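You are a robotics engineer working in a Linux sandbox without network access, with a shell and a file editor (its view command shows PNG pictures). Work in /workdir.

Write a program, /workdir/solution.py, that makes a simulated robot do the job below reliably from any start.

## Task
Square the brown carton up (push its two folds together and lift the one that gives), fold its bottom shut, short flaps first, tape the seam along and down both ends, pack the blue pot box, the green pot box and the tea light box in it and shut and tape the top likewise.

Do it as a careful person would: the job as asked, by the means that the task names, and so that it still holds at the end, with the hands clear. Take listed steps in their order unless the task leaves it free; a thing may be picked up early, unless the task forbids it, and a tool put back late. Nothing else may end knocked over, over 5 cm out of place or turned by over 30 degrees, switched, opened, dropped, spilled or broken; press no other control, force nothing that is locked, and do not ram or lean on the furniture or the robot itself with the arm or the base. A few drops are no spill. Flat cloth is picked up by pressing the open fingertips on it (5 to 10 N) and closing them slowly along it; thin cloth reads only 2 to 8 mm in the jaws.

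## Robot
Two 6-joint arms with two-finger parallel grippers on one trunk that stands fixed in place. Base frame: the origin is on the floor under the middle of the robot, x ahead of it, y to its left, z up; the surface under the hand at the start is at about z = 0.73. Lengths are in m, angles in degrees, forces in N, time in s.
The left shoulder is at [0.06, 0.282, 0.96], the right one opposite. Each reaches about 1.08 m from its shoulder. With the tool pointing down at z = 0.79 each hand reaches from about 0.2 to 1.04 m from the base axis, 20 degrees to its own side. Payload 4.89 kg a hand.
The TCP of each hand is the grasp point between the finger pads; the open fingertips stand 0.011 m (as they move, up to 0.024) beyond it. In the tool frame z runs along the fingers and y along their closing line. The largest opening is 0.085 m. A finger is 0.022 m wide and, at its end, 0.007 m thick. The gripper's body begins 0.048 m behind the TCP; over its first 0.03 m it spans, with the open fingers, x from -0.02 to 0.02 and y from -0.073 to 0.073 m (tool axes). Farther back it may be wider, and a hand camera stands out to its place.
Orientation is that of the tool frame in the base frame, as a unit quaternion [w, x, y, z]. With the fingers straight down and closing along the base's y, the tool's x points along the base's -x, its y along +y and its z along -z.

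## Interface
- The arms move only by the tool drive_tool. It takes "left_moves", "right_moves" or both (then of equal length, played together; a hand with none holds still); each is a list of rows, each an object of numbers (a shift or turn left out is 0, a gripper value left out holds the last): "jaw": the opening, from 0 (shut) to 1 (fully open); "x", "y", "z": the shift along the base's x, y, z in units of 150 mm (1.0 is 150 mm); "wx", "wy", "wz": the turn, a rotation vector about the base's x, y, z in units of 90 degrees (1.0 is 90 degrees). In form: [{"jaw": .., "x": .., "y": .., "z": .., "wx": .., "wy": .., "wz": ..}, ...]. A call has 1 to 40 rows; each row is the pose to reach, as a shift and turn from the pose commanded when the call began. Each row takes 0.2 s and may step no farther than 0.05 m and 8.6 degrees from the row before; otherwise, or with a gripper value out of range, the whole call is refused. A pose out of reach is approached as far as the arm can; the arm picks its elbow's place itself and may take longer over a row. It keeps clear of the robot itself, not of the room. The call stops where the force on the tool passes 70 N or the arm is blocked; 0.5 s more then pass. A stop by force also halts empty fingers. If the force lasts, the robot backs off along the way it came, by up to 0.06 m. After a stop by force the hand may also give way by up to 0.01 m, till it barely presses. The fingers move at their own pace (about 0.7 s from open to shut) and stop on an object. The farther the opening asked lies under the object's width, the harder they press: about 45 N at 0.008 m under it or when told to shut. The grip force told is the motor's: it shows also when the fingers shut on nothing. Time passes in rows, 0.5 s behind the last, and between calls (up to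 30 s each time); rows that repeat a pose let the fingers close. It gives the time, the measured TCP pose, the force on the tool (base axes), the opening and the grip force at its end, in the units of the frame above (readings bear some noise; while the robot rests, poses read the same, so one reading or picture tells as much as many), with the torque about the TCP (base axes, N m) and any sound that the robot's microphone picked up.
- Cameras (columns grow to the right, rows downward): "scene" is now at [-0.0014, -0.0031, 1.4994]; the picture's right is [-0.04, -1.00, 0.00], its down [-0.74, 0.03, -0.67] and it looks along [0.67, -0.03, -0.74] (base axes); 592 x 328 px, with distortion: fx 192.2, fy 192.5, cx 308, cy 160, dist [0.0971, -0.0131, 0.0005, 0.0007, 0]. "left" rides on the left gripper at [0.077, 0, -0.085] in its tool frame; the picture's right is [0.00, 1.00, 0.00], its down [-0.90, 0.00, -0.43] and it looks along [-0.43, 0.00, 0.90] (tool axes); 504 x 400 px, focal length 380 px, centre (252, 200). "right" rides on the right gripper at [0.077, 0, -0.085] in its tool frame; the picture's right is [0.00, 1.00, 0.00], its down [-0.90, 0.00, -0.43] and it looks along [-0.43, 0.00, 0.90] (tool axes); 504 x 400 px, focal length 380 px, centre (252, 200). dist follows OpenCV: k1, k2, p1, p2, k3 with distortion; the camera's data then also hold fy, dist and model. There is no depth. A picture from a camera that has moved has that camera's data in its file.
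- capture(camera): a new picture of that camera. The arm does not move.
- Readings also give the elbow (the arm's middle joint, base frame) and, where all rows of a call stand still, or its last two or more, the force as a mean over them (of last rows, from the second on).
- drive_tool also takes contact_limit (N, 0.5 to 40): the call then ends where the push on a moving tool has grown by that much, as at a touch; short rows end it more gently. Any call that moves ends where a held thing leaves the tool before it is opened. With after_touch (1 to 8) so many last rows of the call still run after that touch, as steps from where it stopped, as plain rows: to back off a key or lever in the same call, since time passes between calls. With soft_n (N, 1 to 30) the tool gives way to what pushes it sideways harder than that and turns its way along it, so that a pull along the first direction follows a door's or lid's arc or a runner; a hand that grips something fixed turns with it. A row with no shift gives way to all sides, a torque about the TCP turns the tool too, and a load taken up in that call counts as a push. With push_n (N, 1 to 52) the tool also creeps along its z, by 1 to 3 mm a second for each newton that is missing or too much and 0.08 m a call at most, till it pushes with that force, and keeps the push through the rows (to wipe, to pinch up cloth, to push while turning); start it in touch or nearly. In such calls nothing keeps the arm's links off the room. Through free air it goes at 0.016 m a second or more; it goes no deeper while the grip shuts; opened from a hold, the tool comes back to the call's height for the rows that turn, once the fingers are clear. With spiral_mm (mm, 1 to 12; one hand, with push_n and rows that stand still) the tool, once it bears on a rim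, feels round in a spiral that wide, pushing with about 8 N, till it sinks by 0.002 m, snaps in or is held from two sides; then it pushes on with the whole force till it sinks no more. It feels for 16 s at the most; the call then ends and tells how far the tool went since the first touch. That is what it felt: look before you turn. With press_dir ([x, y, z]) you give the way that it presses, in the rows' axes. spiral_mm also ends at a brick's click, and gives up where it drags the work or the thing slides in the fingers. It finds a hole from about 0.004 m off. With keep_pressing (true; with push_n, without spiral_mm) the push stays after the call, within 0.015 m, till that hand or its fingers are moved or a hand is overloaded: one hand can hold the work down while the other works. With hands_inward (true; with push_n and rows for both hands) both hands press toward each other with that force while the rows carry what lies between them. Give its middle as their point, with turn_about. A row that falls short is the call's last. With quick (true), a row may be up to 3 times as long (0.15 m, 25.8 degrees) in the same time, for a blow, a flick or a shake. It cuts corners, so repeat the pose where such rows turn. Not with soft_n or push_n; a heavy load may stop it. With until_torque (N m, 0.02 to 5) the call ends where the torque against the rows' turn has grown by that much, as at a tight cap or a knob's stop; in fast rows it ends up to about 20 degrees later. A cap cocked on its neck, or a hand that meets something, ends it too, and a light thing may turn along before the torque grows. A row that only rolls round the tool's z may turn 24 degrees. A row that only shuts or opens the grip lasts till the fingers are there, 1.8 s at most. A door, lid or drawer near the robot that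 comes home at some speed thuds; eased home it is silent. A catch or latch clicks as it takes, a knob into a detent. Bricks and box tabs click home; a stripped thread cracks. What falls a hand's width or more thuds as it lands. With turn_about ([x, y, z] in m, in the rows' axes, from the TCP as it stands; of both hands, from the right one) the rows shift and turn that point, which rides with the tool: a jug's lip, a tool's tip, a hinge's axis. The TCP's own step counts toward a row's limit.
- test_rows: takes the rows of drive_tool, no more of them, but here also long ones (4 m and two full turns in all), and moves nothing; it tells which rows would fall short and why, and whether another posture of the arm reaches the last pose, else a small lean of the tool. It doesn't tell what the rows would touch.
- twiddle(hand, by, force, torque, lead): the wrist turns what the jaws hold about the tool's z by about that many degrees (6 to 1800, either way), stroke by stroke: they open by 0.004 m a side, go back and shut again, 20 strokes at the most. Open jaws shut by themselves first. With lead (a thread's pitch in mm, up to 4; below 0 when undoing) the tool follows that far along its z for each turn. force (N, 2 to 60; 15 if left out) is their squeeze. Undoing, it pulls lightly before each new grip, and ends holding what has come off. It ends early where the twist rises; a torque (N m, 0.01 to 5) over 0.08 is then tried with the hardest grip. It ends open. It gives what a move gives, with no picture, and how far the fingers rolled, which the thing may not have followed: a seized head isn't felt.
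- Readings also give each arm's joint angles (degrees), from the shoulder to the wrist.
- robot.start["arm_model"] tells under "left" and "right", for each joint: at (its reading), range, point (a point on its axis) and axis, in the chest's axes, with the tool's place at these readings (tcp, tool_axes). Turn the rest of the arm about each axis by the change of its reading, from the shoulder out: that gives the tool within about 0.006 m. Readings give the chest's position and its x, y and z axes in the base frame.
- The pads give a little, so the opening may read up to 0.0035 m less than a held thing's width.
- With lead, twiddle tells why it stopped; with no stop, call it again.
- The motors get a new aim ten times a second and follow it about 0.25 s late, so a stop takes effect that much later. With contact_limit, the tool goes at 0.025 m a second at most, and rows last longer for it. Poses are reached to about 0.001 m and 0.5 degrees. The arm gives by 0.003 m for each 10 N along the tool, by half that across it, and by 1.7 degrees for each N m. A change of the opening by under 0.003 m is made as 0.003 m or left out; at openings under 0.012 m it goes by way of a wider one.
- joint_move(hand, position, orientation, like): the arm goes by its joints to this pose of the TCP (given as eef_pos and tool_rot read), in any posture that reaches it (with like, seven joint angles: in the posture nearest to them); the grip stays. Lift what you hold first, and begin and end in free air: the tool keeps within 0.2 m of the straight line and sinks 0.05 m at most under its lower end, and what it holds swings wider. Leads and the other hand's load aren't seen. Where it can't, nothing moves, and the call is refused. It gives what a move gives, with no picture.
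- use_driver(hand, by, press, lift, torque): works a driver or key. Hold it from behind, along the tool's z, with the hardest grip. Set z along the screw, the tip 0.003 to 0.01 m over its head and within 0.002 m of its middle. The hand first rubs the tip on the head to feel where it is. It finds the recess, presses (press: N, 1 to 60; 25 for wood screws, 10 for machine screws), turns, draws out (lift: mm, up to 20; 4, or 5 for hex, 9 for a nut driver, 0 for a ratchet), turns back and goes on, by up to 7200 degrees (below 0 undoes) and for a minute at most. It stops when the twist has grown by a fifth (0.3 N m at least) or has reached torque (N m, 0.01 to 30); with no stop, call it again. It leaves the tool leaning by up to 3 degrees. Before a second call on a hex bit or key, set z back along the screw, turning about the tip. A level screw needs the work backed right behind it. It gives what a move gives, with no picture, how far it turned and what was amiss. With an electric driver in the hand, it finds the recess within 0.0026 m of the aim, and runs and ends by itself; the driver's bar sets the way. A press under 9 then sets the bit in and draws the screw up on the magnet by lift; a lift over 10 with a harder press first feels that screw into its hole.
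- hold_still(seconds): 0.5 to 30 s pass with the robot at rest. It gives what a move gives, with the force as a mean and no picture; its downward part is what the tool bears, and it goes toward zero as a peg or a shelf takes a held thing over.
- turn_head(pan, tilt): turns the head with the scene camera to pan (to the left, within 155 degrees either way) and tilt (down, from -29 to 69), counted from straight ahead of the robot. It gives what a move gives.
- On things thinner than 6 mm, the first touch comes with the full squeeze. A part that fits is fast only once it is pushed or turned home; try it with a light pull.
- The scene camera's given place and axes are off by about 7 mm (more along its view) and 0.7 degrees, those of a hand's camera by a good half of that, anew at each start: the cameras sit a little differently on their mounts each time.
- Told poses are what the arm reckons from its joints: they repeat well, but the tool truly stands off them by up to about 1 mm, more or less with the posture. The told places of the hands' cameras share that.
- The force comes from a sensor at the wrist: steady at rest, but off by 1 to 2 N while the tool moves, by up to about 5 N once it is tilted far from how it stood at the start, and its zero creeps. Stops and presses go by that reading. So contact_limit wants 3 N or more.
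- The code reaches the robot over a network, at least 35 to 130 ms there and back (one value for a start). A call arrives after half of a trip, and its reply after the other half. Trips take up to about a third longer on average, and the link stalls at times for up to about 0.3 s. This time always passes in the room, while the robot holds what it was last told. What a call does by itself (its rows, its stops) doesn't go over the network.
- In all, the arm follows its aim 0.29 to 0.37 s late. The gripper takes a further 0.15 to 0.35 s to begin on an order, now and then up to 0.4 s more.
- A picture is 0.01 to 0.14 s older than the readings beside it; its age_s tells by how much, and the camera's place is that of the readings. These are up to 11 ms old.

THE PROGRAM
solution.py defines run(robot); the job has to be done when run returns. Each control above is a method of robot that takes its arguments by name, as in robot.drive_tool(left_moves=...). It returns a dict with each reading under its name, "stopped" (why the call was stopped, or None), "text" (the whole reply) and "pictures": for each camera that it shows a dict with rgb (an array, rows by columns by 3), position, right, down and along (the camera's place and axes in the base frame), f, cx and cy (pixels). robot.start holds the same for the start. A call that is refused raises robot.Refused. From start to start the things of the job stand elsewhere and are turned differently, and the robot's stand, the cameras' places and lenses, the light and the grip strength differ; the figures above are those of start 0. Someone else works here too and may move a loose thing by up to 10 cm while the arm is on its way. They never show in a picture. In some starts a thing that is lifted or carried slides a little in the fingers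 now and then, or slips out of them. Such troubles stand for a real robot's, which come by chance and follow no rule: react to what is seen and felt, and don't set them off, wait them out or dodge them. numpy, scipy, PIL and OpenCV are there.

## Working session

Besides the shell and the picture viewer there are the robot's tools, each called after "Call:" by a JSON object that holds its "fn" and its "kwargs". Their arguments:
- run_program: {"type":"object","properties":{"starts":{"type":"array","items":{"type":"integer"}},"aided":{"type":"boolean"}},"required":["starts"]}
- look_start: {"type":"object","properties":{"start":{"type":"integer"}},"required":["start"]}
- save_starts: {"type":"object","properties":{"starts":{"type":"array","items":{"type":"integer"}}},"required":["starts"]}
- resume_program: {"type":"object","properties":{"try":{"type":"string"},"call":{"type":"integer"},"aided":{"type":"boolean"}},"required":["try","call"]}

Start 0 reads:
time_s: 0.0
left_eef_pos: [0.61, 0.2869, 1.0769]
left_tool_rot: [0.0, 0.0, 1.0, 0.0]
left_force: [0.0, 0.0, 0.0]
left_wrist_torque: [0.0, 0.0, 0.0]
left_grip_width: 0.0851
left_grip_force: 0.0
left_joint angles: [-0.1, 8.5, 0.0, 90.5, 99.0, 90.0, -0.1]
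left_elbow: [0.1231, 0.413, 1.3801]
right_eef_pos: [0.5276, -0.1885, 1.02]
right_tool_rot: [0.0, 0.0, 1.0, 0.0]
right_force: [0.0, 0.0, 0.0]
right_wrist_torque: [0.0, 0.0, 0.0]
right_grip_width: 0.0851
right_grip_force: 0.0
right_joint angles: [11.5, 4.3, 0.0, 103.8, 108.0, 90.0, 11.5]
right_elbow: [0.09, -0.4069, 1.3841]
chest position: [-0.0001, 0.0002, 0.9599]
chest axes: [[1.0, -0.0002, 0.0], [0.0002, 1.0, 0.0], [0.0, 0.0, 1.0]]
head pan, tilt: [-2.1, 47.6]
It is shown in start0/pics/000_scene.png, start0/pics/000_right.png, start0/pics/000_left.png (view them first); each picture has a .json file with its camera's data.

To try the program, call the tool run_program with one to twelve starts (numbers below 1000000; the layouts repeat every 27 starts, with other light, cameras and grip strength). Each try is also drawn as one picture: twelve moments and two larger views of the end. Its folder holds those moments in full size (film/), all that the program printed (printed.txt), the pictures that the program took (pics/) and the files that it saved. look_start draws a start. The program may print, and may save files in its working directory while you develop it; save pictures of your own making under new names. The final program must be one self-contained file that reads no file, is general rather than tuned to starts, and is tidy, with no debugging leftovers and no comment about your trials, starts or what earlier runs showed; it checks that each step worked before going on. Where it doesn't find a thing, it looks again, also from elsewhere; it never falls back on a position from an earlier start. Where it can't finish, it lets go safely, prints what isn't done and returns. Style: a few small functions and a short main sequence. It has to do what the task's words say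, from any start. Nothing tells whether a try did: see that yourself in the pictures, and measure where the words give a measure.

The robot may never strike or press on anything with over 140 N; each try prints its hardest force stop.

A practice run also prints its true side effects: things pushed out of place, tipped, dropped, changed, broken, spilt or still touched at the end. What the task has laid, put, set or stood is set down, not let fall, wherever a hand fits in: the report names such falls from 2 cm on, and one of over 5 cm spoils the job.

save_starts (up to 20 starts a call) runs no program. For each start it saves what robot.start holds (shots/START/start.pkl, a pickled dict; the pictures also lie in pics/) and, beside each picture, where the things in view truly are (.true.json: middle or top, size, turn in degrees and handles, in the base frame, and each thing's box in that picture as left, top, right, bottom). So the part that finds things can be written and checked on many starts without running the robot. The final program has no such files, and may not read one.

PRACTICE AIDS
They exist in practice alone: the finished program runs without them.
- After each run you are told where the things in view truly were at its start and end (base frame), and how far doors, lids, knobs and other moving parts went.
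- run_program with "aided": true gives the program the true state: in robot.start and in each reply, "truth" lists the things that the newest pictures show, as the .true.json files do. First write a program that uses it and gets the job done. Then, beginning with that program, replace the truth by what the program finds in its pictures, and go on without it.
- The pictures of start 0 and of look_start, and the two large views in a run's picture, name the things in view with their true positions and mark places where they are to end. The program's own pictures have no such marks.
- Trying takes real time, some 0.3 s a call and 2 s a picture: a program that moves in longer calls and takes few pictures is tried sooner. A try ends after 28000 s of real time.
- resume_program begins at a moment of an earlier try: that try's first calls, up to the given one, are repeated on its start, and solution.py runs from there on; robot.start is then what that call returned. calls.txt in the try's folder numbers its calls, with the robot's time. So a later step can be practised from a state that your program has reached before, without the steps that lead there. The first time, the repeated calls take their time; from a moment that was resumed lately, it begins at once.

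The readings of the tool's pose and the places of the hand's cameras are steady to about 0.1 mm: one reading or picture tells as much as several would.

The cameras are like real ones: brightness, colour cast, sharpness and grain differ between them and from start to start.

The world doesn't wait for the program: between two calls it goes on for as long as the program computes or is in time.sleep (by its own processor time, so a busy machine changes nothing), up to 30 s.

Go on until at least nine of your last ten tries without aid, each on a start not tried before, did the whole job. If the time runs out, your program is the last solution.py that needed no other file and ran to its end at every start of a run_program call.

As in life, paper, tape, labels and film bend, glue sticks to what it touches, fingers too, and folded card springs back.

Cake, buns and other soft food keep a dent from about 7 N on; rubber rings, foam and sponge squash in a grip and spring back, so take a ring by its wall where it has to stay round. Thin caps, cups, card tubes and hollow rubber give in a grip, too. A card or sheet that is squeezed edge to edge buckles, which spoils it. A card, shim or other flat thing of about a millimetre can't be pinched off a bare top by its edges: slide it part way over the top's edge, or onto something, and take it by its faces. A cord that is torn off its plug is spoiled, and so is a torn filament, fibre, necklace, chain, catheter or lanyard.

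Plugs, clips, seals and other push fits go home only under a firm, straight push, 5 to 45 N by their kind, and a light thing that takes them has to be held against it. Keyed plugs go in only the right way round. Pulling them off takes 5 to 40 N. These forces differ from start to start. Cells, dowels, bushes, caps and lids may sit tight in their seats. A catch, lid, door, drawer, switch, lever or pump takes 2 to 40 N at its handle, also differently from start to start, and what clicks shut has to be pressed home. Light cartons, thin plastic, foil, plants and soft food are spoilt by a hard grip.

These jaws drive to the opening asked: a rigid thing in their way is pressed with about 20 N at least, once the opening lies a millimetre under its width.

```bash
cd /workdir; ls -laR . | head -50; cat start0/pics/*.json; nproc; free -g; python3 -c "import cv2, scipy, numpy; print(cv2.__version__, scipy.__version__, numpy.__version__)"; pip list 2>/dev/null
```

```text
.:
total 16
drwxr-xr-x  4 agent agent 4096 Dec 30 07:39 .
drwxr-xr-x 22 root  root  4096 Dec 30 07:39 ..
drwxr-xr-x  2 agent agent 4096 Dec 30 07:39 pics
drwxr-xr-x  3 agent agent 4096 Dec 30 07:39 start0

./pics:
total 8
drwxr-xr-x 2 agent agent 4096 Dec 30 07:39 .
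drwxr-xr-x 4 agent agent 4096 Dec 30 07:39 ..

./start0:
total 12
drwxr-xr-x 3 agent agent 4096 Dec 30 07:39 .
drwxr-xr-x 4 agent agent 4096 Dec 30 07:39 ..
drwxr-xr-x 2 agent agent 4096 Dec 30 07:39 pics

./start0/pics:
total 828
drwxr-xr-x 2 agent agent   4096 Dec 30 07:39 .
drwxr-xr-x 3 agent agent   4096 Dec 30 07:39 ..
-rw-r--r-- 1 agent agent    189 Jan  1  1970 000_left.json
-rw-r--r-- 1 agent agent 247346 Jan  1  1970 000_left.png
-rw-r--r-- 1 agent agent    190 Jan  1  1970 000_right.json
-rw-r--r-- 1 agent agent 301668 Jan  1  1970 000_right.png
-rw-r--r-- 1 agent agent    279 Jan  1  1970 000_scene.json
-rw-r--r-- 1 agent agent 273832 Jan  1  1970 000_scene.png
{"position": [0.5336, 0.2878, 1.1614], "right": [-0.0003, 1.0, -0.0], "down": [0.9028, 0.0003, 0.43], "along": [0.43, 0.0001, -0.9028], "f": 379.5, "cx": 252.0, "cy": 200.0, "age_s": 0.109}{"position": [0.4511, -0.1885, 1.1046], "right": [-0.0003, 1.0, -0.0], "down": [0.9028, 0.0003, 0.43], "along": [0.43, 0.0001, -0.9028], "f": 379.5, "cx": 252.0, "cy": 200.0, "age_s": 0.113}{"position": [-0.0014, -0.0031, 1.4994], "right": [-0.0374, -0.9993, 0.0], "down": [-0.7377, 0.0276, -0.6746], "along": [0.6741, -0.0252, -0.7382], "f": 192.2, "cx": 308.0, "cy": 160.0, "fy": 192.5, "dist": [0.0971, -0.0131, 0.0005, 0.0007, 0], "model": "radial", "age_s": 0.107}2
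               total        used        free      shared  buff/cache   available
Mem:               3           0           3           0           0           3
Swap:              0           0           0
4.12.0 1.16.1 2.3.5
```

View /workdir/start0/pics/000_scene.png

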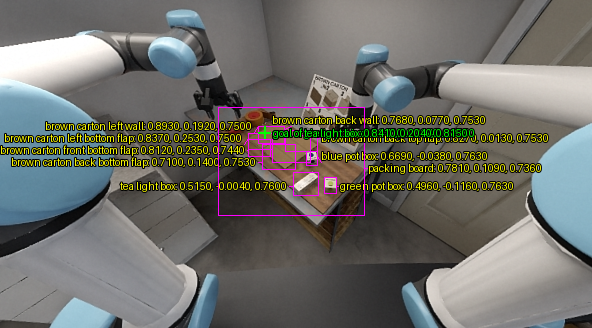

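View /workdir/start0/pics/000_left.png

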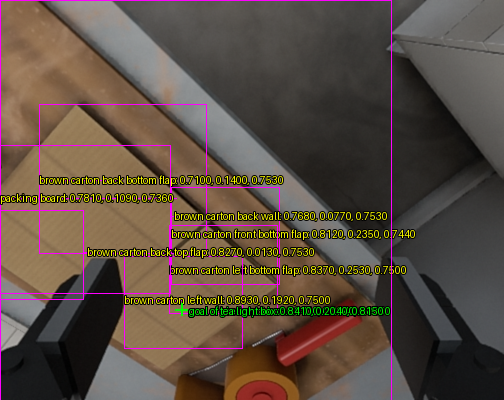

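View /workdir/start0/pics/000_right.png

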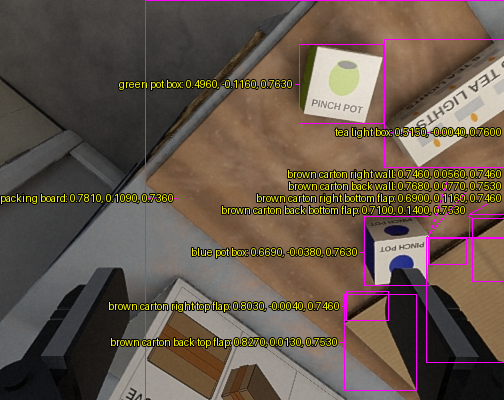

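Call:
{"fn": "save_starts", "kwargs": {"starts": [0,1,2,3,4,5,6,7,8,9,10,11,12,13,14,15,16,17,18,19]}}

```text
shots/0: start.pkl, pics/000_scene.true.json, pics/000_right.true.json, pics/000_left.true.json
shots/1: start.pkl, pics/000_scene.true.json, pics/000_right.true.json, pics/000_left.true.json
shots/2: start.pkl, pics/000_scene.true.json, pics/000_right.true.json, pics/000_left.true.json
shots/3: start.pkl, pics/000_scene.true.json, pics/000_right.true.json, pics/000_left.true.json
shots/4: start.pkl, pics/000_scene.true.json, pics/000_right.true.json, pics/000_left.true.json
shots/5: start.pkl, pics/000_scene.true.json, pics/000_right.true.json, pics/000_left.true.json
shots/6: start.pkl, pics/000_scene.true.json, pics/000_right.true.json, pics/000_left.true.json
shots/7: start.pkl, pics/000_scene.true.json, pics/000_right.true.json, pics/000_left.true.json
shots/8: start.pkl, pics/000_scene.true.json, pics/000_right.true.json, pics/000_left.true.json
shots/9: start.pkl, pics/000_scene.true.json, pics/000_right.true.json, pics/000_left.true.json
shots/10: start.pkl, pics/000_scene.true.json, pics/000_right.true.json, pics/000_left.true.json
shots/11: start.pkl, pics/000_scene.true.json, pics/000_right.true.json, pics/000_left.true.json
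shots/12: start.pkl, pics/000_scene.true.json, pics/000_right.true.json, pics/000_left.true.json
shots/13: start.pkl, pics/000_scene.true.json, pics/000_right.true.json, pics/000_left.true.json
shots/14: start.pkl, pics/000_scene.true.json, pics/000_right.true.json, pics/000_left.true.json
shots/15: start.pkl, pics/000_scene.true.json, pics/000_right.true.json, pics/000_left.true.json
shots/16: start.pkl, pics/000_scene.true.json, pics/000_right.true.json, pics/000_left.true.json
shots/17: start.pkl, pics/000_scene.true.json, pics/000_right.true.json, pics/000_left.true.json
shots/18: start.pkl, pics/000_scene.true.json, pics/000_right.true.json, pics/000_left.true.json
shots/19: start.pkl, pics/000_scene.true.json, pics/000_right.true.json, pics/000_left.true.json
```

Call:
{"fn": "save_starts", "kwargs": {"starts": [20,21,22,23,24,25,26]}}

```text
shots/20: start.pkl, pics/000_scene.true.json, pics/000_right.true.json, pics/000_left.true.json
shots/21: start.pkl, pics/000_scene.true.json, pics/000_right.true.json, pics/000_left.true.json
shots/22: start.pkl, pics/000_scene.true.json, pics/000_right.true.json, pics/000_left.true.json
shots/23: start.pkl, pics/000_scene.true.json, pics/000_right.true.json, pics/000_left.true.json
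shots/24: start.pkl, pics/000_scene.true.json, pics/000_right.true.json, pics/000_left.true.json
shots/25: start.pkl, pics/000_scene.true.json, pics/000_right.true.json, pics/000_left.true.json
shots/26: start.pkl, pics/000_scene.true.json, pics/000_right.true.json, pics/000_left.true.json
```

```bash
cd /workdir; ls -R shots/0; cat shots/0/pics/*.true.json; python3 -c "
import pickle
d=pickle.load(open('shots/0/start.pkl','rb'))
for k,v in d.items():
    if k=='pictures':
        for c,p in v.items(): print(c,{a:(b.shape if a=='rgb' else b) for a,b in p.items()})
    else: print(k,repr(v))
"
```

```text
shots/0:
pics
start.pkl

shots/0/pics:
000_left.json
000_left.png
000_left.true.json
000_right.json
000_right.png
000_right.true.json
000_scene.json
000_scene.png
000_scene.true.json
{"time_s": 0.0, "things": [{"name": "blue pot box", "centre": [0.669, -0.038, 0.763], "size": [0.054, 0.054, 0.042], "yaw": -82.0, "tilt": 0, "foot_top_z": [0.742, 0.784]}, {"name": "brown carton inside", "top": [0.841, 0.204, 0.815], "size": [0.188, 0.128], "yaw": -137.0}, {"name": "green pot box", "centre": [0.496, -0.116, 0.763], "size": [0.054, 0.054, 0.042], "yaw": 81.0, "tilt": 0, "foot_top_z": [0.742, 0.784]}, {"name": "tea light box", "centre": [0.515, -0.004, 0.76], "size": [0.12, 0.042, 0.036], "yaw": -51.0, "tilt": 0, "foot_top_z": [0.742, 0.778]}, {"name": "brown carton back bottom flap", "centre": [0.71, 0.14, 0.753], "handles": [[0.667, 0.138, 0.753]], "moves": "turns", "axis": [-0.73, -0.68, 0.0], "pivot": [0.734, 0.114, 0.753], "now": 0.0, "shut_open": [90.0, 0.0], "box": [39, 104, 206, 253]}, {"name": "brown carton right bottom flap", "centre": [0.69, 0.116, 0.746], "handles": [[0.688, 0.152, 0.745]], "moves": "turns", "axis": [0.73, 0.68, -0.03], "pivot": [0.715, 0.09, 0.746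], "now": -0.0, "shut_open": [90.0, 0.0]}, {"name": "brown carton front bottom flap", "centre": [0.812, 0.235, 0.744], "handles": [[0.817, 0.277, 0.744]], "moves": "turns", "axis": [0.73, 0.68, 0.0], "pivot": [0.837, 0.209, 0.744], "now": 0.0, "shut_open": [90.0, 0.0], "box": [171, 187, 279, 284]}, {"name": "brown carton left bottom flap", "centre": [0.837, 0.253, 0.75], "handles": [[0.802, 0.257, 0.751]], "moves": "turns", "axis": [-0.73, -0.68, 0.03], "pivot": [0.861, 0.226, 0.75], "now": 0.0, "shut_open": [90.0, 0.0], "box": [169, 225, 277, 313]}, {"name": "brown carton back wall", "centre": [0.768, 0.077, 0.753], "moves": "turns", "axis": [-0.68, 0.73, 0.0], "pivot": [0.695, 0.008, 0.751], "now": 178.0, "shut_open": [90.0, 0.0], "box": [0, 145, 170, 293]}, {"name": "packing board", "centre": [0.781, 0.109, 0.736], "size": [0.84, 0.33, 0.012], "yaw": -135.0, "tilt": 0, "foot_top_z": [0.73, 0.742], "box": [0, 0, 391, 400]}, {"name": "brown carton right wall", "centre": [0.746, 0.056, 0.746], "moves": "turns", "axis": [-0.68, 0.73, 0.0], "pivot": [0.798, 0.104, 0.745], "now": 2.0, "shut_open": [90.0, 0.0]}, {"name": "brown carton right top flap", "centre": [0.803, -0.004, 0.746], "handles": [[0.821, -0.024, 0.746]], "moves": "turns", "axis": [-0.73, -0.68, 0.03], "pivot": [0.778, 0.022, 0.746], "now": -0.0, "shut_open": [90.0, 0.0]}, {"name": "brown carton left wall", "centre": [0.893, 0.192, 0.75], "moves": "turns", "axis": [-0.68, 0.73, 0.0], "pivot": [0.842, 0.145, 0.751], "now": 2.0, "shut_open": [90.0, 0.0], "box": [124, 256, 242, 348]}, {"name": "brown carton back top flap", "centre": [0.827, 0.013, 0.753], "handles": [[0.846, -0.007, 0.753]], "moves": "turns", "axis": [0.73, 0.68, 0.0], "pivot": [0.803, 0.039, 0.753], "now": 0.0, "shut_open": [90.0, 0.0], "box":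 [0, 210, 83, 299]}]}{"time_s": 0.0, "things": [{"name": "blue pot box", "centre": [0.669, -0.038, 0.763], "size": [0.054, 0.054, 0.042], "yaw": -82.0, "tilt": 0, "foot_top_z": [0.742, 0.784], "box": [364, 216, 429, 285]}, {"name": "brown carton inside", "top": [0.841, 0.204, 0.815], "size": [0.188, 0.128], "yaw": -137.0}, {"name": "green pot box", "centre": [0.496, -0.116, 0.763], "size": [0.054, 0.054, 0.042], "yaw": 81.0, "tilt": 0, "foot_top_z": [0.742, 0.784], "box": [299, 44, 383, 123]}, {"name": "tea light box", "centre": [0.515, -0.004, 0.76], "size": [0.12, 0.042, 0.036], "yaw": -51.0, "tilt": 0, "foot_top_z": [0.742, 0.778], "box": [384, 39, 504, 167]}, {"name": "brown carton back bottom flap", "centre": [0.71, 0.14, 0.753], "handles": [[0.667, 0.138, 0.753]], "moves": "turns", "axis": [-0.73, -0.68, 0.0], "pivot": [0.734, 0.114, 0.753], "now": 0.0, "shut_open": [90.0, 0.0], "box": [472, 218, 504, 281]}, {"name": "brown carton right bottom flap", "centre": [0.69, 0.116, 0.746], "handles": [[0.688, 0.152, 0.745]], "moves": "turns", "axis": [0.73, 0.68, -0.03], "pivot": [0.715, 0.09, 0.746], "now": -0.0, "shut_open": [90.0, 0.0], "box": [469, 214, 504, 238]}, {"name": "brown carton front bottom flap", "centre": [0.812, 0.235, 0.744], "handles": [[0.817, 0.277, 0.744]], "moves": "turns", "axis": [0.73, 0.68, 0.0], "pivot": [0.837, 0.209, 0.744], "now": 0.0, "shut_open": [90.0, 0.0]}, {"name": "brown carton left bottom flap", "centre": [0.837, 0.253, 0.75], "handles": [[0.802, 0.257, 0.751]], "moves": "turns", "axis": [-0.73, -0.68, 0.03], "pivot": [0.861, 0.226, 0.75], "now": 0.0, "shut_open": [90.0, 0.0]}, {"name": "brown carton back wall", "centre": [0.768, 0.077, 0.753], "moves": "turns", "axis": [-0.68, 0.73, 0.0], "pivot": [0.695, 0.008, 0.751], "now": 178.0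, "shut_open": [90.0, 0.0], "box": [426, 237, 504, 362]}, {"name": "packing board", "centre": [0.781, 0.109, 0.736], "size": [0.84, 0.33, 0.012], "yaw": -135.0, "tilt": 0, "foot_top_z": [0.73, 0.742], "box": [145, 0, 504, 400]}, {"name": "brown carton right wall", "centre": [0.746, 0.056, 0.746], "moves": "turns", "axis": [-0.68, 0.73, 0.0], "pivot": [0.798, 0.104, 0.745], "now": 2.0, "shut_open": [90.0, 0.0], "box": [428, 238, 466, 264]}, {"name": "brown carton right top flap", "centre": [0.803, -0.004, 0.746], "handles": [[0.821, -0.024, 0.746]], "moves": "turns", "axis": [-0.73, -0.68, 0.03], "pivot": [0.778, 0.022, 0.746], "now": -0.0, "shut_open": [90.0, 0.0], "box": [346, 291, 388, 320]}, {"name": "brown carton left wall", "centre": [0.893, 0.192, 0.75], "moves": "turns", "axis": [-0.68, 0.73, 0.0], "pivot": [0.842, 0.145, 0.751], "now": 2.0, "shut_open": [90.0, 0.0]}, {"name": "brown carton back top flap", "centre": [0.827, 0.013, 0.753], "handles": [[0.846, -0.007, 0.753]], "moves": "turns", "axis": [0.73, 0.68, 0.0], "pivot": [0.803, 0.039, 0.753], "now": 0.0, "shut_open": [90.0, 0.0], "box": [344, 294, 416, 390]}]}{"time_s": 0.0, "things": [{"name": "blue pot box", "centre": [0.669, -0.038, 0.763], "size": [0.054, 0.054, 0.042], "yaw": -82.0, "tilt": 0, "foot_top_z": [0.742, 0.784], "box": [306, 151, 317, 165]}, {"name": "brown carton inside", "top": [0.841, 0.204, 0.815], "size": [0.188, 0.128], "yaw": -137.0}, {"name": "green pot box", "centre": [0.496, -0.116, 0.763], "size": [0.054, 0.054, 0.042], "yaw": 81.0, "tilt": 0, "foot_top_z": [0.742, 0.784], "box": [324, 177, 336, 193]}, {"name": "tea light box", "centre": [0.515, -0.004, 0.76], "size": [0.12, 0.042, 0.036], "yaw": -51.0, "tilt": 0, "foot_top_z": [0.742, 0.778], "box": [293, 172, 318, 195]}, {"name":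 "brown carton back bottom flap", "centre": [0.71, 0.14, 0.753], "handles": [[0.667, 0.138, 0.753]], "moves": "turns", "axis": [-0.73, -0.68, 0.0], "pivot": [0.734, 0.114, 0.753], "now": 0.0, "shut_open": [90.0, 0.0], "box": [262, 144, 295, 169]}, {"name": "brown carton right bottom flap", "centre": [0.69, 0.116, 0.746], "handles": [[0.688, 0.152, 0.745]], "moves": "turns", "axis": [0.73, 0.68, -0.03], "pivot": [0.715, 0.09, 0.746], "now": -0.0, "shut_open": [90.0, 0.0]}, {"name": "brown carton front bottom flap", "centre": [0.812, 0.235, 0.744], "handles": [[0.817, 0.277, 0.744]], "moves": "turns", "axis": [0.73, 0.68, 0.0], "pivot": [0.837, 0.209, 0.744], "now": 0.0, "shut_open": [90.0, 0.0], "box": [248, 139, 270, 156]}, {"name": "brown carton left bottom flap", "centre": [0.837, 0.253, 0.75], "handles": [[0.802, 0.257, 0.751]], "moves": "turns", "axis": [-0.73, -0.68, 0.03], "pivot": [0.861, 0.226, 0.75], "now": 0.0, "shut_open": [90.0, 0.0], "box": [248, 133, 272, 149]}, {"name": "brown carton back wall", "centre": [0.768, 0.077, 0.753], "moves": "turns", "axis": [-0.68, 0.73, 0.0], "pivot": [0.695, 0.008, 0.751], "now": 178.0, "shut_open": [90.0, 0.0], "box": [272, 135, 310, 162]}, {"name": "packing board", "centre": [0.781, 0.109, 0.736], "size": [0.84, 0.33, 0.012], "yaw": -135.0, "tilt": 0, "foot_top_z": [0.73, 0.742], "box": [218, 107, 364, 215]}, {"name": "brown carton right wall", "centre": [0.746, 0.056, 0.746], "moves": "turns", "axis": [-0.68, 0.73, 0.0], "pivot": [0.798, 0.104, 0.745], "now": 2.0, "shut_open": [90.0, 0.0]}, {"name": "brown carton right top flap", "centre": [0.803, -0.004, 0.746], "handles": [[0.821, -0.024, 0.746]], "moves": "turns", "axis": [-0.73, -0.68, 0.03], "pivot": [0.778, 0.022, 0.746], "now": -0.0, "shut_open": [90.0, 0.0]}, {"name":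 "brown carton left wall", "centre": [0.893, 0.192, 0.75], "moves": "turns", "axis": [-0.68, 0.73, 0.0], "pivot": [0.842, 0.145, 0.751], "now": 2.0, "shut_open": [90.0, 0.0], "box": [258, 126, 284, 143]}, {"name": "brown carton back top flap", "centre": [0.827, 0.013, 0.753], "handles": [[0.846, -0.007, 0.753]], "moves": "turns", "axis": [0.73, 0.68, 0.0], "pivot": [0.803, 0.039, 0.753], "now": 0.0, "shut_open": [90.0, 0.0], "box": [285, 130, 317, 151]}]}stopped None
text 'time_s: 0.0\nleft_eef_pos: [0.61, 0.2869, 1.0769]\nleft_tool_rot: [0.0, 0.0, 1.0, 0.0]\nleft_force: [0.0, 0.0, 0.0]\nleft_wrist_torque: [0.0, 0.0, 0.0]\nleft_grip_width: 0.0851\nleft_grip_force: 0.0\nleft_joint angles: [-0.1, 8.5, 0.0, 90.5, 99.0, 90.0, -0.1]\nleft_elbow: [0.1231, 0.413, 1.3801]\nright_eef_pos: [0.5276, -0.1885, 1.02]\nright_tool_rot: [0.0, 0.0, 1.0, 0.0]\nright_force: [0.0, 0.0, 0.0]\nright_wrist_torque: [0.0, 0.0, 0.0]\nright_grip_width: 0.0851\nright_grip_force: 0.0\nright_joint angles: [11.5, 4.3, 0.0, 103.8, 108.0, 90.0, 11.5]\nright_elbow: [0.09, -0.4069, 1.3841]\nchest position: [-0.0001, 0.0002, 0.9599]\nchest axes: [[1.0, -0.0002, 0.0], [0.0002, 1.0, 0.0], [0.0, 0.0, 1.0]]\nhead pan, tilt: [-2.1, 47.6]'
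time_s 0.0
left_eef_pos [0.61, 0.2869, 1.0769]
left_tool_rot [0.0, 0.0, 1.0, 0.0]
left_force [0.0, 0.0, 0.0]
left_wrist_torque [0.0, 0.0, 0.0]
left_grip_width 0.0851
left_grip_force 0.0
left_joint angles [-0.1, 8.5, 0.0, 90.5, 99.0, 90.0, -0.1]
left_elbow [0.1231, 0.413, 1.3801]
right_eef_pos [0.5276, -0.1885, 1.02]
right_tool_rot [0.0, 0.0, 1.0, 0.0]
right_force [0.0, 0.0, 0.0]
right_wrist_torque [0.0, 0.0, 0.0]
right_grip_width 0.0851
right_grip_force 0.0
right_joint angles [11.5, 4.3, 0.0, 103.8, 108.0, 90.0, 11.5]
right_elbow [0.09, -0.4069, 1.3841]
chest position [-0.0001, 0.0002, 0.9599]
chest axes [[1.0, -0.0002, 0.0], [0.0002, 1.0, 0.0], [0.0, 0.0, 1.0]]
head pan, tilt [-2.1, 47.6]
scene {'position': array([-1.4000e-03, -3.1000e-03,  1.4994e+00]), 'right': array([-0.0374, -0.9993,  0.    ]), 'down': array([-0.7377,  0.0276, -0.6746]), 'along': array([ 0.6741, -0.0252, -0.7382]), 'f': 192.2, 'cx': 308.0, 'cy': 160.0, 'fy': 192.5, 'dist': array([ 0.0971, -0.0131,  0.0005,  0.0007,  0.    ]), 'model': 'radial', 'age_s': 0.107, 'rgb': (328, 592, 3)}
right {'position': array([ 0.4511, -0.1885,  1.1046]), 'right': array([-3.e-04,  1.e+00, -0.e+00]), 'down': array([9.028e-01, 3.000e-04, 4.300e-01]), 'along': array([ 4.300e-01,  1.000e-04, -9.028e-01]), 'f': 379.5, 'cx': 252.0, 'cy': 200.0, 'age_s': 0.113, 'rgb': (400, 504, 3)}
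left {'position': array([0.5336, 0.2878, 1.1614]), 'right': array([-3.e-04,  1.e+00, -0.e+00]), 'down': array([9.028e-01, 3.000e-04, 4.300e-01]), 'along': array([ 4.300e-01,  1.000e-04, -9.028e-01]), 'f': 379.5, 'cx': 252.0, 'cy': 200.0, 'age_s': 0.109, 'rgb': (400, 504, 3)}
arm_model {'left': {'at': [-0.11, 8.51, 0.0, 90.48, 98.95, 89.99, -0.12], 'range': [[-170.0, 170.0], [-95.0, 112.0], [0.0, 0.0], [2.0, 164.0], [-66.0, 273.0], [-170.0, 170.0], [-175.0, 175.0]], 'point': [[0.06, 0.42, 0.0], [0.0603, 0.282, 0.0], [0.0603, 0.282, 0.0], [0.1229, 0.4131, 0.4203], [0.5101, 0.4139, 0.3591], [0.5103, 0.2869, 0.3591], [0.6103, 0.2871, 0.259]], 'axis': [[0.0, 0.0, -1.0], [-0.002, 1.0, 0.0], [0.0, 0.0, 0.0], [-0.002, 1.0, 0.0], [0.002, -1.0, 0.0], [1.0, 0.002, -0.0007], [0.0007, 0.0002, 1.0]], 'slides': [False, False, False, False, False, False, False], 'tcp': [0.6102, 0.287, 0.1169], 'tool_axes': [[-1.0, 0.0001, 0.0007], [0.0001, 1.0, -0.0002], [-0.0007, -0.0002, -1.0]]}, 'right': {'at': [11.45, 4.29, 0.0, 103.79, 108.03, 90.01, 11.46], 'range': [[-170.0, 170.0], [-95.0, 112.0], [0.0, 0.0], [2.0, 164.0], [-66.0, 273.0], [-170.0, 170.0], [-175.0, 175.0]], 'point': [[0.06, -0.42, 0.0], [0.0326, -0.2847, 0.0], [0.0326, -0.2847, 0.0], [0.0897, -0.4068, 0.4238], [0.455, -0.3328, 0.3022], [0.4298, -0.2084, 0.3022], [0.5277, -0.1886, 0.2021]], 'axis': [[0.0, 0.0, 1.0], [-0.1985, 0.9801, 0.0], [0.0, 0.0, 0.0], [-0.1985, 0.9801, 0.0], [0.1985, -0.9801, 0.0], [-0.9801, -0.1985, 0.0007], [-0.0007, -0.0004, -1.0]], 'slides': [False, False, False, False, False, False, False], 'tcp': [0.5276, -0.1886, 0.0601], 'tool_axes': [[-1.0, 0.0001, 0.0007], [0.0001, 1.0, -0.0004], [-0.0007, -0.0004, -1.0]]}}
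```

```bash
cd /workdir; mkdir -p tmp; python3 -c "
import pickle, numpy as np, cv2, json
ims=[]
for s in range(27):
    d=pickle.load(open(f'shots/{s}/start.pkl','rb'))
    im=d['pictures']['scene']['rgb']
    ims.append(im)
    t=json.load(open(f'shots/{s}/pics/000_scene.true.json'))['things']
    print(s, im.shape, d['head pan, tilt'], d['left_eef_pos'], d['right_eef_pos'])
    for x in t:
        if 'size' in x: print('    ',x['name'],x.get('centre',x.get('top')),x['size'],x['yaw'])
"
```

```text
0 (328, 592, 3) [-2.1, 47.6] [0.61, 0.2869, 1.0769] [0.5276, -0.1885, 1.02]
     blue pot box [0.669, -0.038, 0.763] [0.054, 0.054, 0.042] -82.0
     brown carton inside [0.841, 0.204, 0.815] [0.188, 0.128] -137.0
     green pot box [0.496, -0.116, 0.763] [0.054, 0.054, 0.042] 81.0
     tea light box [0.515, -0.004, 0.76] [0.12, 0.042, 0.036] -51.0
     packing board [0.781, 0.109, 0.736] [0.84, 0.33, 0.012] -135.0
1 (328, 592, 3) [26.8, 60.5] [0.4499, 0.5047, 1.0186] [0.6006, 0.0232, 0.9858]
     blue pot box [0.371, 0.186, 0.763] [0.054, 0.054, 0.042] 11.0
     brown carton inside [0.346, 0.483, 0.815] [0.188, 0.128] -86.0
     green pot box [0.427, 0.103, 0.763] [0.054, 0.054, 0.042] -118.0
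     tea light box [0.267, 0.111, 0.76] [0.12, 0.042, 0.036] 95.0
     packing board [0.422, 0.474, 0.736] [0.84, 0.33, 0.012] -90.0
     red tape gun [0.42, 0.777, 0.771] [0.307, 0.125, 0.058] -5.0
     carton leaflet [0.766, 0.366, 0.863] [0.42, 0.193, 0.265] -86.0
2 (328, 592, 3) [-14.0, 56.1] [0.6586, 0.2458, 1.005] [0.6162, -0.4277, 1.0262]
     brown carton [0.72, 0.068, 0.744] [0.2, 0.101, 0.004] -135.0
     blue pot box [0.318, -0.167, 0.763] [0.054, 0.054, 0.042] -73.0
     brown carton inside [0.689, 0.099, 0.815] [0.188, 0.128] -135.0
     green pot box [0.525, -0.389, 0.761] [0.054, 0.054, 0.042] 82.0
     tea light box [0.465, -0.235, 0.76] [0.12, 0.042, 0.036] 55.0
     carton leaflet [0.857, -0.318, 0.863] [0.42, 0.193, 0.265] -131.0
     red tape gun [0.891, 0.227, 0.771] [0.307, 0.125, 0.058] -50.0
     packing board [0.678, 0.011, 0.736] [0.84, 0.33, 0.012] -135.0
3 (328, 592, 3) [12.8, 52.7] [0.503, 0.3652, 1.0167] [0.6466, -0.1221, 1.0229]
     blue pot box [0.474, -0.048, 0.763] [0.054, 0.054, 0.042] 34.0
     brown carton inside [0.704, 0.24, 0.815] [0.188, 0.128] -131.0
     green pot box [0.565, -0.076, 0.763] [0.054, 0.054, 0.042] 114.0
     tea light box [0.376, 0.053, 0.76] [0.12, 0.042, 0.036] 167.0
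     carton leaflet [0.913, -0.074, 0.863] [0.42, 0.193, 0.265] -148.0
     packing board [0.659, 0.155, 0.736] [0.84, 0.33, 0.012] -135.0
4 (328, 592, 3) [4.6, 55.8] [0.6475, 0.4018, 0.9788] [0.5453, -0.1302, 0.9877]
     brown carton [0.624, 0.172, 0.744] [0.2, 0.101, 0.004] -131.0
     blue pot box [0.505, -0.244, 0.763] [0.054, 0.054, 0.042] -149.0
     brown carton inside [0.59, 0.202, 0.815] [0.188, 0.128] -131.0
     green pot box [0.302, 0.008, 0.763] [0.054, 0.054, 0.042] 87.0
     tea light box [0.371, -0.048, 0.76] [0.12, 0.042, 0.036] 59.0
     red tape gun [0.843, 0.333, 0.771] [0.307, 0.125, 0.058] -50.0
     carton leaflet [0.842, -0.158, 0.863] [0.42, 0.193, 0.265] -138.0
5 (328, 592, 3) [0.3, 53.4] [0.6305, 0.3877, 1.035] [0.5398, -0.1525, 1.0637]
     blue pot box [0.583, -0.203, 0.76] [0.054, 0.054, 0.042] -168.0
     brown carton inside [0.69, 0.192, 0.815] [0.188, 0.128] -162.0
     green pot box [0.412, -0.153, 0.763] [0.054, 0.054, 0.042] 19.0
     tea light box [0.368, -0.011, 0.76] [0.12, 0.042, 0.036] -153.0
     red tape gun [0.854, 0.325, 0.771] [0.307, 0.125, 0.058] -50.0
     carton leaflet [0.841, -0.177, 0.863] [0.42, 0.193, 0.265] -139.0
     packing board [0.64, 0.109, 0.736] [0.84, 0.33, 0.012] -135.0
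6 (328, 592, 3) [-10.3, 59.5] [0.5284, 0.1854, 1.0492] [0.5287, -0.1846, 1.0667]
     blue pot box [0.471, -0.124, 0.763] [0.054, 0.054, 0.042] -71.0
     brown carton inside [0.64, 0.147, 0.815] [0.188, 0.128] -135.0
     green pot box [0.4, -0.263, 0.763] [0.054, 0.054, 0.042] 55.0
     tea light box [0.272, -0.089, 0.76] [0.12, 0.042, 0.036] 31.0
     packing board [0.629, 0.058, 0.736] [0.84, 0.33, 0.012] -135.0
7 (328, 592, 3) [-3.4, 55.0] [0.6236, 0.3703, 1.0045] [0.6283, -0.1702, 0.9913]
     brown carton [0.691, 0.14, 0.744] [0.2, 0.101, 0.004] -154.0
     blue pot box [0.423, -0.204, 0.763] [0.054, 0.054, 0.042] -179.0
     brown carton inside [0.671, 0.18, 0.815] [0.188, 0.128] -154.0
     green pot box [0.416, -0.078, 0.763] [0.054, 0.054, 0.042] -149.0
     tea light box [0.334, -0.032, 0.76] [0.12, 0.042, 0.036] 22.0
     carton leaflet [0.826, -0.121, 0.863] [0.42, 0.193, 0.265] -137.0
     red tape gun [0.853, 0.336, 0.771] [0.307, 0.125, 0.058] -49.0
     packing board [0.642, 0.118, 0.736] [0.84, 0.33, 0.012] -134.0
8 (328, 592, 3) [2.2, 54.8] [0.5314, 0.3548, 1.0465] [0.6405, -0.1605, 0.9987]
     brown carton [0.677, 0.162, 0.744] [0.2, 0.101, 0.004] -134.0
     blue pot box [0.5, -0.238, 0.763] [0.054, 0.054, 0.042] 87.0
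     brown carton inside [0.645, 0.193, 0.815] [0.188, 0.128] -134.0
     green pot box [0.332, -0.094, 0.763] [0.054, 0.054, 0.042] -43.0
     tea light box [0.338, 0.056, 0.756] [0.12, 0.042, 0.036] 59.0
     carton leaflet [0.828, -0.162, 0.863] [0.42, 0.193, 0.265] -135.0
     packing board [0.636, 0.105, 0.736] [0.84, 0.33, 0.012] -134.0
9 (328, 592, 3) [3.1, 50.8] [0.5752, 0.3702, 1.0524] [0.5545, -0.079, 1.0723]
     blue pot box [0.523, -0.052, 0.763] [0.054, 0.054, 0.042] 35.0
     brown carton inside [0.67, 0.242, 0.815] [0.188, 0.128] -134.0
     green pot box [0.61, -0.097, 0.763] [0.054, 0.054, 0.042] 66.0
     tea light box [0.461, -0.005, 0.76] [0.12, 0.042, 0.036] -141.0
     packing board [0.66, 0.154, 0.736] [0.84, 0.33, 0.012] -134.0
10 (328, 592, 3) [2.5, 51.7] [0.5044, 0.4353, 1.0227] [0.6665, -0.13, 0.9854]
     blue pot box [0.613, -0.173, 0.759] [0.054, 0.054, 0.042] -110.0
     brown carton inside [0.727, 0.296, 0.815] [0.188, 0.128] -133.0
     green pot box [0.431, 0.116, 0.763] [0.054, 0.054, 0.042] -144.0
     tea light box [0.448, -0.001, 0.76] [0.12, 0.042, 0.036] -143.0
     carton leaflet [0.916, -0.085, 0.863] [0.42, 0.193, 0.265] -144.0
     slotted kiln shelf [0.626, -0.18, 0.598] [0.19, 0.15, 0.011] -135.0
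     packing board [0.719, 0.207, 0.736] [0.84, 0.33, 0.012] -133.0
11 (328, 592, 3) [13.0, 52.8] [0.5883, 0.445, 1.042] [0.5592, -0.032, 1.0196]
     brown carton [0.681, 0.267, 0.744] [0.2, 0.101, 0.004] -130.0
     blue pot box [0.485, 0.034, 0.763] [0.054, 0.054, 0.042] -1.0
     brown carton inside [0.647, 0.296, 0.815] [0.188, 0.128] -130.0
     green pot box [0.481, -0.125, 0.763] [0.054, 0.054, 0.042] 161.0
     tea light box [0.38, 0.083, 0.759] [0.12, 0.042, 0.036] 18.0
     packing board [0.719, 0.186, 0.736] [0.84, 0.33, 0.012] -134.0
12 (328, 592, 3) [-0.8, 51.1] [0.5364, 0.3502, 0.9946] [0.6154, -0.1552, 1.0264]
     blue pot box [0.685, -0.178, 0.763] [0.054, 0.054, 0.042] -57.0
     brown carton inside [0.781, 0.204, 0.815] [0.188, 0.128] -135.0
     green pot box [0.494, 0.066, 0.763] [0.054, 0.054, 0.042] 91.0
     tea light box [0.44, -0.077, 0.76] [0.12, 0.042, 0.036] 159.0
     carton leaflet [0.947, -0.207, 0.863] [0.42, 0.193, 0.265] -149.0
     packing board [0.77, 0.116, 0.736] [0.84, 0.33, 0.012] -135.0
     slotted kiln shelf [0.696, -0.251, 0.598] [0.19, 0.15, 0.011] -135.0
13 (328, 592, 3) [-1.2, 57.3] [0.6211, 0.2982, 0.9845] [0.5234, -0.2026, 1.0403]
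     brown carton [0.666, 0.175, 0.744] [0.2, 0.101, 0.004] -134.0
     blue pot box [0.286, -0.004, 0.763] [0.054, 0.054, 0.042] -50.0
     brown carton inside [0.634, 0.206, 0.815] [0.188, 0.128] -134.0
     green pot box [0.552, -0.173, 0.763] [0.054, 0.054, 0.042] -22.0
     tea light box [0.367, -0.13, 0.76] [0.12, 0.042, 0.036] -86.0
     packing board [0.625, 0.118, 0.736] [0.84, 0.33, 0.012] -134.0
     red tape gun [0.834, 0.338, 0.771] [0.307, 0.125, 0.058] -49.0
14 (328, 592, 3) [-9.0, 58.9] [0.7055, 0.2759, 0.9836] [0.5623, -0.2001, 1.0275]
     brown carton [0.666, 0.148, 0.744] [0.2, 0.101, 0.004] -112.0
     blue pot box [0.407, -0.205, 0.763] [0.054, 0.054, 0.042] 103.0
     brown carton inside [0.625, 0.164, 0.815] [0.188, 0.128] -112.0
     green pot box [0.312, -0.027, 0.76] [0.054, 0.054, 0.042] 39.0
     tea light box [0.401, -0.111, 0.76] [0.12, 0.042, 0.036] -135.0
     red tape gun [0.869, 0.269, 0.771] [0.307, 0.125, 0.058] -51.0
     packing board [0.653, 0.056, 0.736] [0.84, 0.33, 0.012] -136.0
15 (328, 592, 3) [4.8, 52.3] [0.5737, 0.2979, 1.0513] [0.5694, -0.2078, 1.0035]
     blue pot box [0.576, -0.217, 0.763] [0.054, 0.054, 0.042] 35.0
     brown carton inside [0.704, 0.208, 0.815] [0.188, 0.128] -136.0
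     green pot box [0.588, -0.11, 0.763] [0.054, 0.054, 0.042] 92.0
     tea light box [0.41, -0.107, 0.76] [0.12, 0.042, 0.036] -112.0
     packing board [0.692, 0.12, 0.736] [0.84, 0.33, 0.012] -136.0
     carton leaflet [0.92, -0.144, 0.863] [0.42, 0.193, 0.265] -144.0
16 (328, 592, 3) [1.6, 50.7] [0.5795, 0.2462, 1.0188] [0.6396, -0.2262, 1.0203]
     blue pot box [0.485, -0.163, 0.763] [0.054, 0.054, 0.042] 98.0
     brown carton inside [0.718, 0.198, 0.815] [0.188, 0.128] -134.0
     green pot box [0.536, -0.266, 0.763] [0.054, 0.054, 0.042] 73.0
     tea light box [0.449, 0.006, 0.76] [0.12, 0.042, 0.036] 79.0
     packing board [0.708, 0.11, 0.736] [0.84, 0.33, 0.012] -134.0
     carton leaflet [0.939, -0.134, 0.863] [0.42, 0.193, 0.265] -129.0
17 (328, 592, 3) [-1.0, 48.7] [0.5235, 0.296, 1.0714] [0.5323, -0.1757, 1.0565]
     blue pot box [0.682, -0.169, 0.763] [0.054, 0.054, 0.042] 38.0
     brown carton inside [0.718, 0.168, 0.815] [0.188, 0.128] -128.0
     green pot box [0.569, -0.239, 0.763] [0.054, 0.054, 0.042] 9.0
     tea light box [0.486, -0.024, 0.76] [0.12, 0.042, 0.036] 140.0
18 (328, 592, 3) [-3.8, 56.9] [0.5332, 0.3071, 1.0269] [0.5494, -0.113, 0.9832]
     blue pot box [0.436, -0.062, 0.763] [0.054, 0.054, 0.042] 141.0
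     brown carton inside [0.636, 0.216, 0.815] [0.188, 0.128] -135.0
     green pot box [0.415, -0.212, 0.763] [0.054, 0.054, 0.042] -34.0
     tea light box [0.323, -0.022, 0.76] [0.12, 0.042, 0.036] -26.0
     carton leaflet [0.827, -0.212, 0.863] [0.42, 0.193, 0.265] -132.0
     packing board [0.625, 0.128, 0.736] [0.84, 0.33, 0.012] -135.0
19 (328, 592, 3) [-2.7, 54.3] [0.6582, 0.3419, 1.0497] [0.6151, -0.1474, 1.0]
     brown carton [0.66, 0.179, 0.744] [0.2, 0.101, 0.004] -124.0
     blue pot box [0.55, -0.119, 0.763] [0.054, 0.054, 0.042] 21.0
     brown carton inside [0.623, 0.204, 0.815] [0.188, 0.128] -124.0
     green pot box [0.358, -0.199, 0.763] [0.054, 0.054, 0.042] -37.0
     tea light box [0.388, -0.046, 0.76] [0.12, 0.042, 0.036] 23.0
     carton leaflet [0.798, -0.28, 0.863] [0.42, 0.193, 0.265] -133.0
     packing board [0.644, 0.055, 0.736] [0.84, 0.33, 0.012] -133.0
     red tape gun [0.85, 0.278, 0.771] [0.307, 0.125, 0.058] -48.0
20 (328, 592, 3) [-9.7, 57.8] [0.5953, 0.2211, 0.9951] [0.7072, -0.3122, 1.0324]
     brown carton [0.69, 0.111, 0.744] [0.2, 0.101, 0.004] -134.0
     blue pot box [0.58, -0.181, 0.763] [0.054, 0.054, 0.042] -159.0
     brown carton inside [0.658, 0.142, 0.815] [0.188, 0.128] -134.0
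     green pot box [0.305, -0.129, 0.763] [0.054, 0.054, 0.042] 59.0
     tea light box [0.359, -0.011, 0.76] [0.12, 0.042, 0.036] 13.0
     carton leaflet [0.868, -0.182, 0.863] [0.42, 0.193, 0.265] -126.0
     packing board [0.649, 0.054, 0.736] [0.84, 0.33, 0.012] -134.0
     red tape gun [0.86, 0.272, 0.771] [0.307, 0.125, 0.058] -49.0
21 (328, 592, 3) [-3.2, 54.2] [0.5769, 0.2574, 1.0038] [0.5245, -0.1978, 1.0504]
     brown carton [0.674, 0.106, 0.744] [0.2, 0.101, 0.004] -138.0
     blue pot box [0.384, -0.045, 0.763] [0.054, 0.054, 0.042] 28.0
     brown carton inside [0.644, 0.138, 0.815] [0.188, 0.128] -138.0
     green pot box [0.436, -0.111, 0.763] [0.054, 0.054, 0.042] 17.0
     tea light box [0.344, -0.201, 0.76] [0.12, 0.042, 0.036] 132.0
     packing board [0.63, 0.051, 0.736] [0.84, 0.33, 0.012] -138.0
     carton leaflet [0.781, -0.233, 0.863] [0.42, 0.193, 0.265] -137.0
22 (328, 592, 3) [9.9, 49.8] [0.5417, 0.3118, 1.0709] [0.6157, -0.1285, 0.9933]
     blue pot box [0.584, -0.091, 0.763] [0.054, 0.054, 0.042] -5.0
     brown carton inside [0.708, 0.272, 0.815] [0.188, 0.128] -138.0
     green pot box [0.479, -0.159, 0.763] [0.054, 0.054, 0.042] 146.0
     tea light box [0.499, 0.033, 0.76] [0.12, 0.042, 0.036] -118.0
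     carton leaflet [0.864, -0.169, 0.863] [0.42, 0.193, 0.265] -134.0
     packing board [0.693, 0.185, 0.736] [0.84, 0.33, 0.012] -138.0
23 (328, 592, 3) [-1.5, 56.2] [0.5639, 0.3355, 1.0326] [0.5891, -0.184, 1.0054]
     brown carton [0.672, 0.11, 0.744] [0.2, 0.101, 0.004] -137.0
     blue pot box [0.493, -0.185, 0.763] [0.054, 0.054, 0.042] -61.0
     brown carton inside [0.641, 0.142, 0.815] [0.188, 0.128] -137.0
     green pot box [0.368, 0.008, 0.763] [0.054, 0.054, 0.042] 175.0
     tea light box [0.302, -0.138, 0.76] [0.12, 0.042, 0.036] -23.0
     carton leaflet [0.837, -0.268, 0.863] [0.42, 0.193, 0.265] -145.0
     packing board [0.628, 0.055, 0.736] [0.84, 0.33, 0.012] -137.0
24 (328, 592, 3) [0.1, 53.9] [0.6901, 0.2769, 0.9757] [0.6566, -0.2596, 1.0841]
     brown carton [0.701, 0.137, 0.744] [0.2, 0.101, 0.004] -134.0
     blue pot box [0.559, -0.21, 0.763] [0.054, 0.054, 0.042] 29.0
     brown carton inside [0.669, 0.168, 0.815] [0.188, 0.128] -134.0
     green pot box [0.48, -0.256, 0.763] [0.054, 0.054, 0.042] 129.0
     tea light box [0.354, -0.014, 0.76] [0.12, 0.042, 0.036] 61.0
     red tape gun [0.869, 0.299, 0.771] [0.307, 0.125, 0.058] -49.0
     packing board [0.66, 0.079, 0.736] [0.84, 0.33, 0.012] -134.0
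     carton leaflet [0.824, -0.227, 0.863] [0.42, 0.193, 0.265] -147.0
25 (328, 592, 3) [3.3, 53.3] [0.561, 0.2474, 0.9775] [0.648, -0.2766, 0.9958]
     brown carton [0.665, 0.193, 0.744] [0.2, 0.101, 0.004] -55.0
     blue pot box [0.616, -0.172, 0.763] [0.054, 0.054, 0.042] -37.0
     brown carton inside [0.628, 0.167, 0.815] [0.188, 0.128] -55.0
     green pot box [0.485, -0.296, 0.763] [0.054, 0.054, 0.042] 164.0
     tea light box [0.44, -0.141, 0.76] [0.12, 0.042, 0.036] -78.0
     carton leaflet [0.851, -0.187, 0.863] [0.42, 0.193, 0.265] -140.0
     packing board [0.667, 0.074, 0.736] [0.84, 0.33, 0.012] -135.0
26 (328, 592, 3) [-9.1, 51.5] [0.5221, 0.2035, 1.0459] [0.65, -0.3772, 0.9766]
     blue pot box [0.563, -0.302, 0.763] [0.054, 0.054, 0.042] 72.0
     brown carton inside [0.729, 0.124, 0.815] [0.188, 0.128] -146.0
     green pot box [0.484, -0.05, 0.763] [0.054, 0.054, 0.042] -107.0
     tea light box [0.419, -0.199, 0.76] [0.12, 0.042, 0.036] -81.0
     carton leaflet [0.871, -0.259, 0.863] [0.42, 0.193, 0.265] -141.0
     packing board [0.708, 0.033, 0.736] [0.84, 0.33, 0.012] -135.0
```

```bash
cd /workdir; cat > tmp/mont.py <<'E'
import pickle, numpy as np, cv2, sys
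def load(s): return pickle.load(open(f'shots/{s}/start.pkl','rb'))
ims=[]
for s in [1,2,4,7,14,25]:
    im=load(s)['pictures']['scene']['rgb'][60:260,180:440]
    ims.append(cv2.resize(im,None,fx=2.5,fy=2.5,interpolation=cv2.INTER_CUBIC))
m=np.vstack([np.hstack(ims[:3]),np.hstack(ims[3:])])
cv2.imwrite('tmp/m.png',m[...,::-1])
ims=[]
for s in [1,2,4,7,14,25]:
    p=load(s)['pictures']
    ims.append(np.hstack([p['right']['rgb'],p['left']['rgb']]))
m=np.hstack([np.vstack(ims[:3]),np.vstack(ims[3:])])
cv2.imwrite('tmp/m2.png',m[...,::-1])
E
python3 tmp/mont.py
```

```text
(no output)
```

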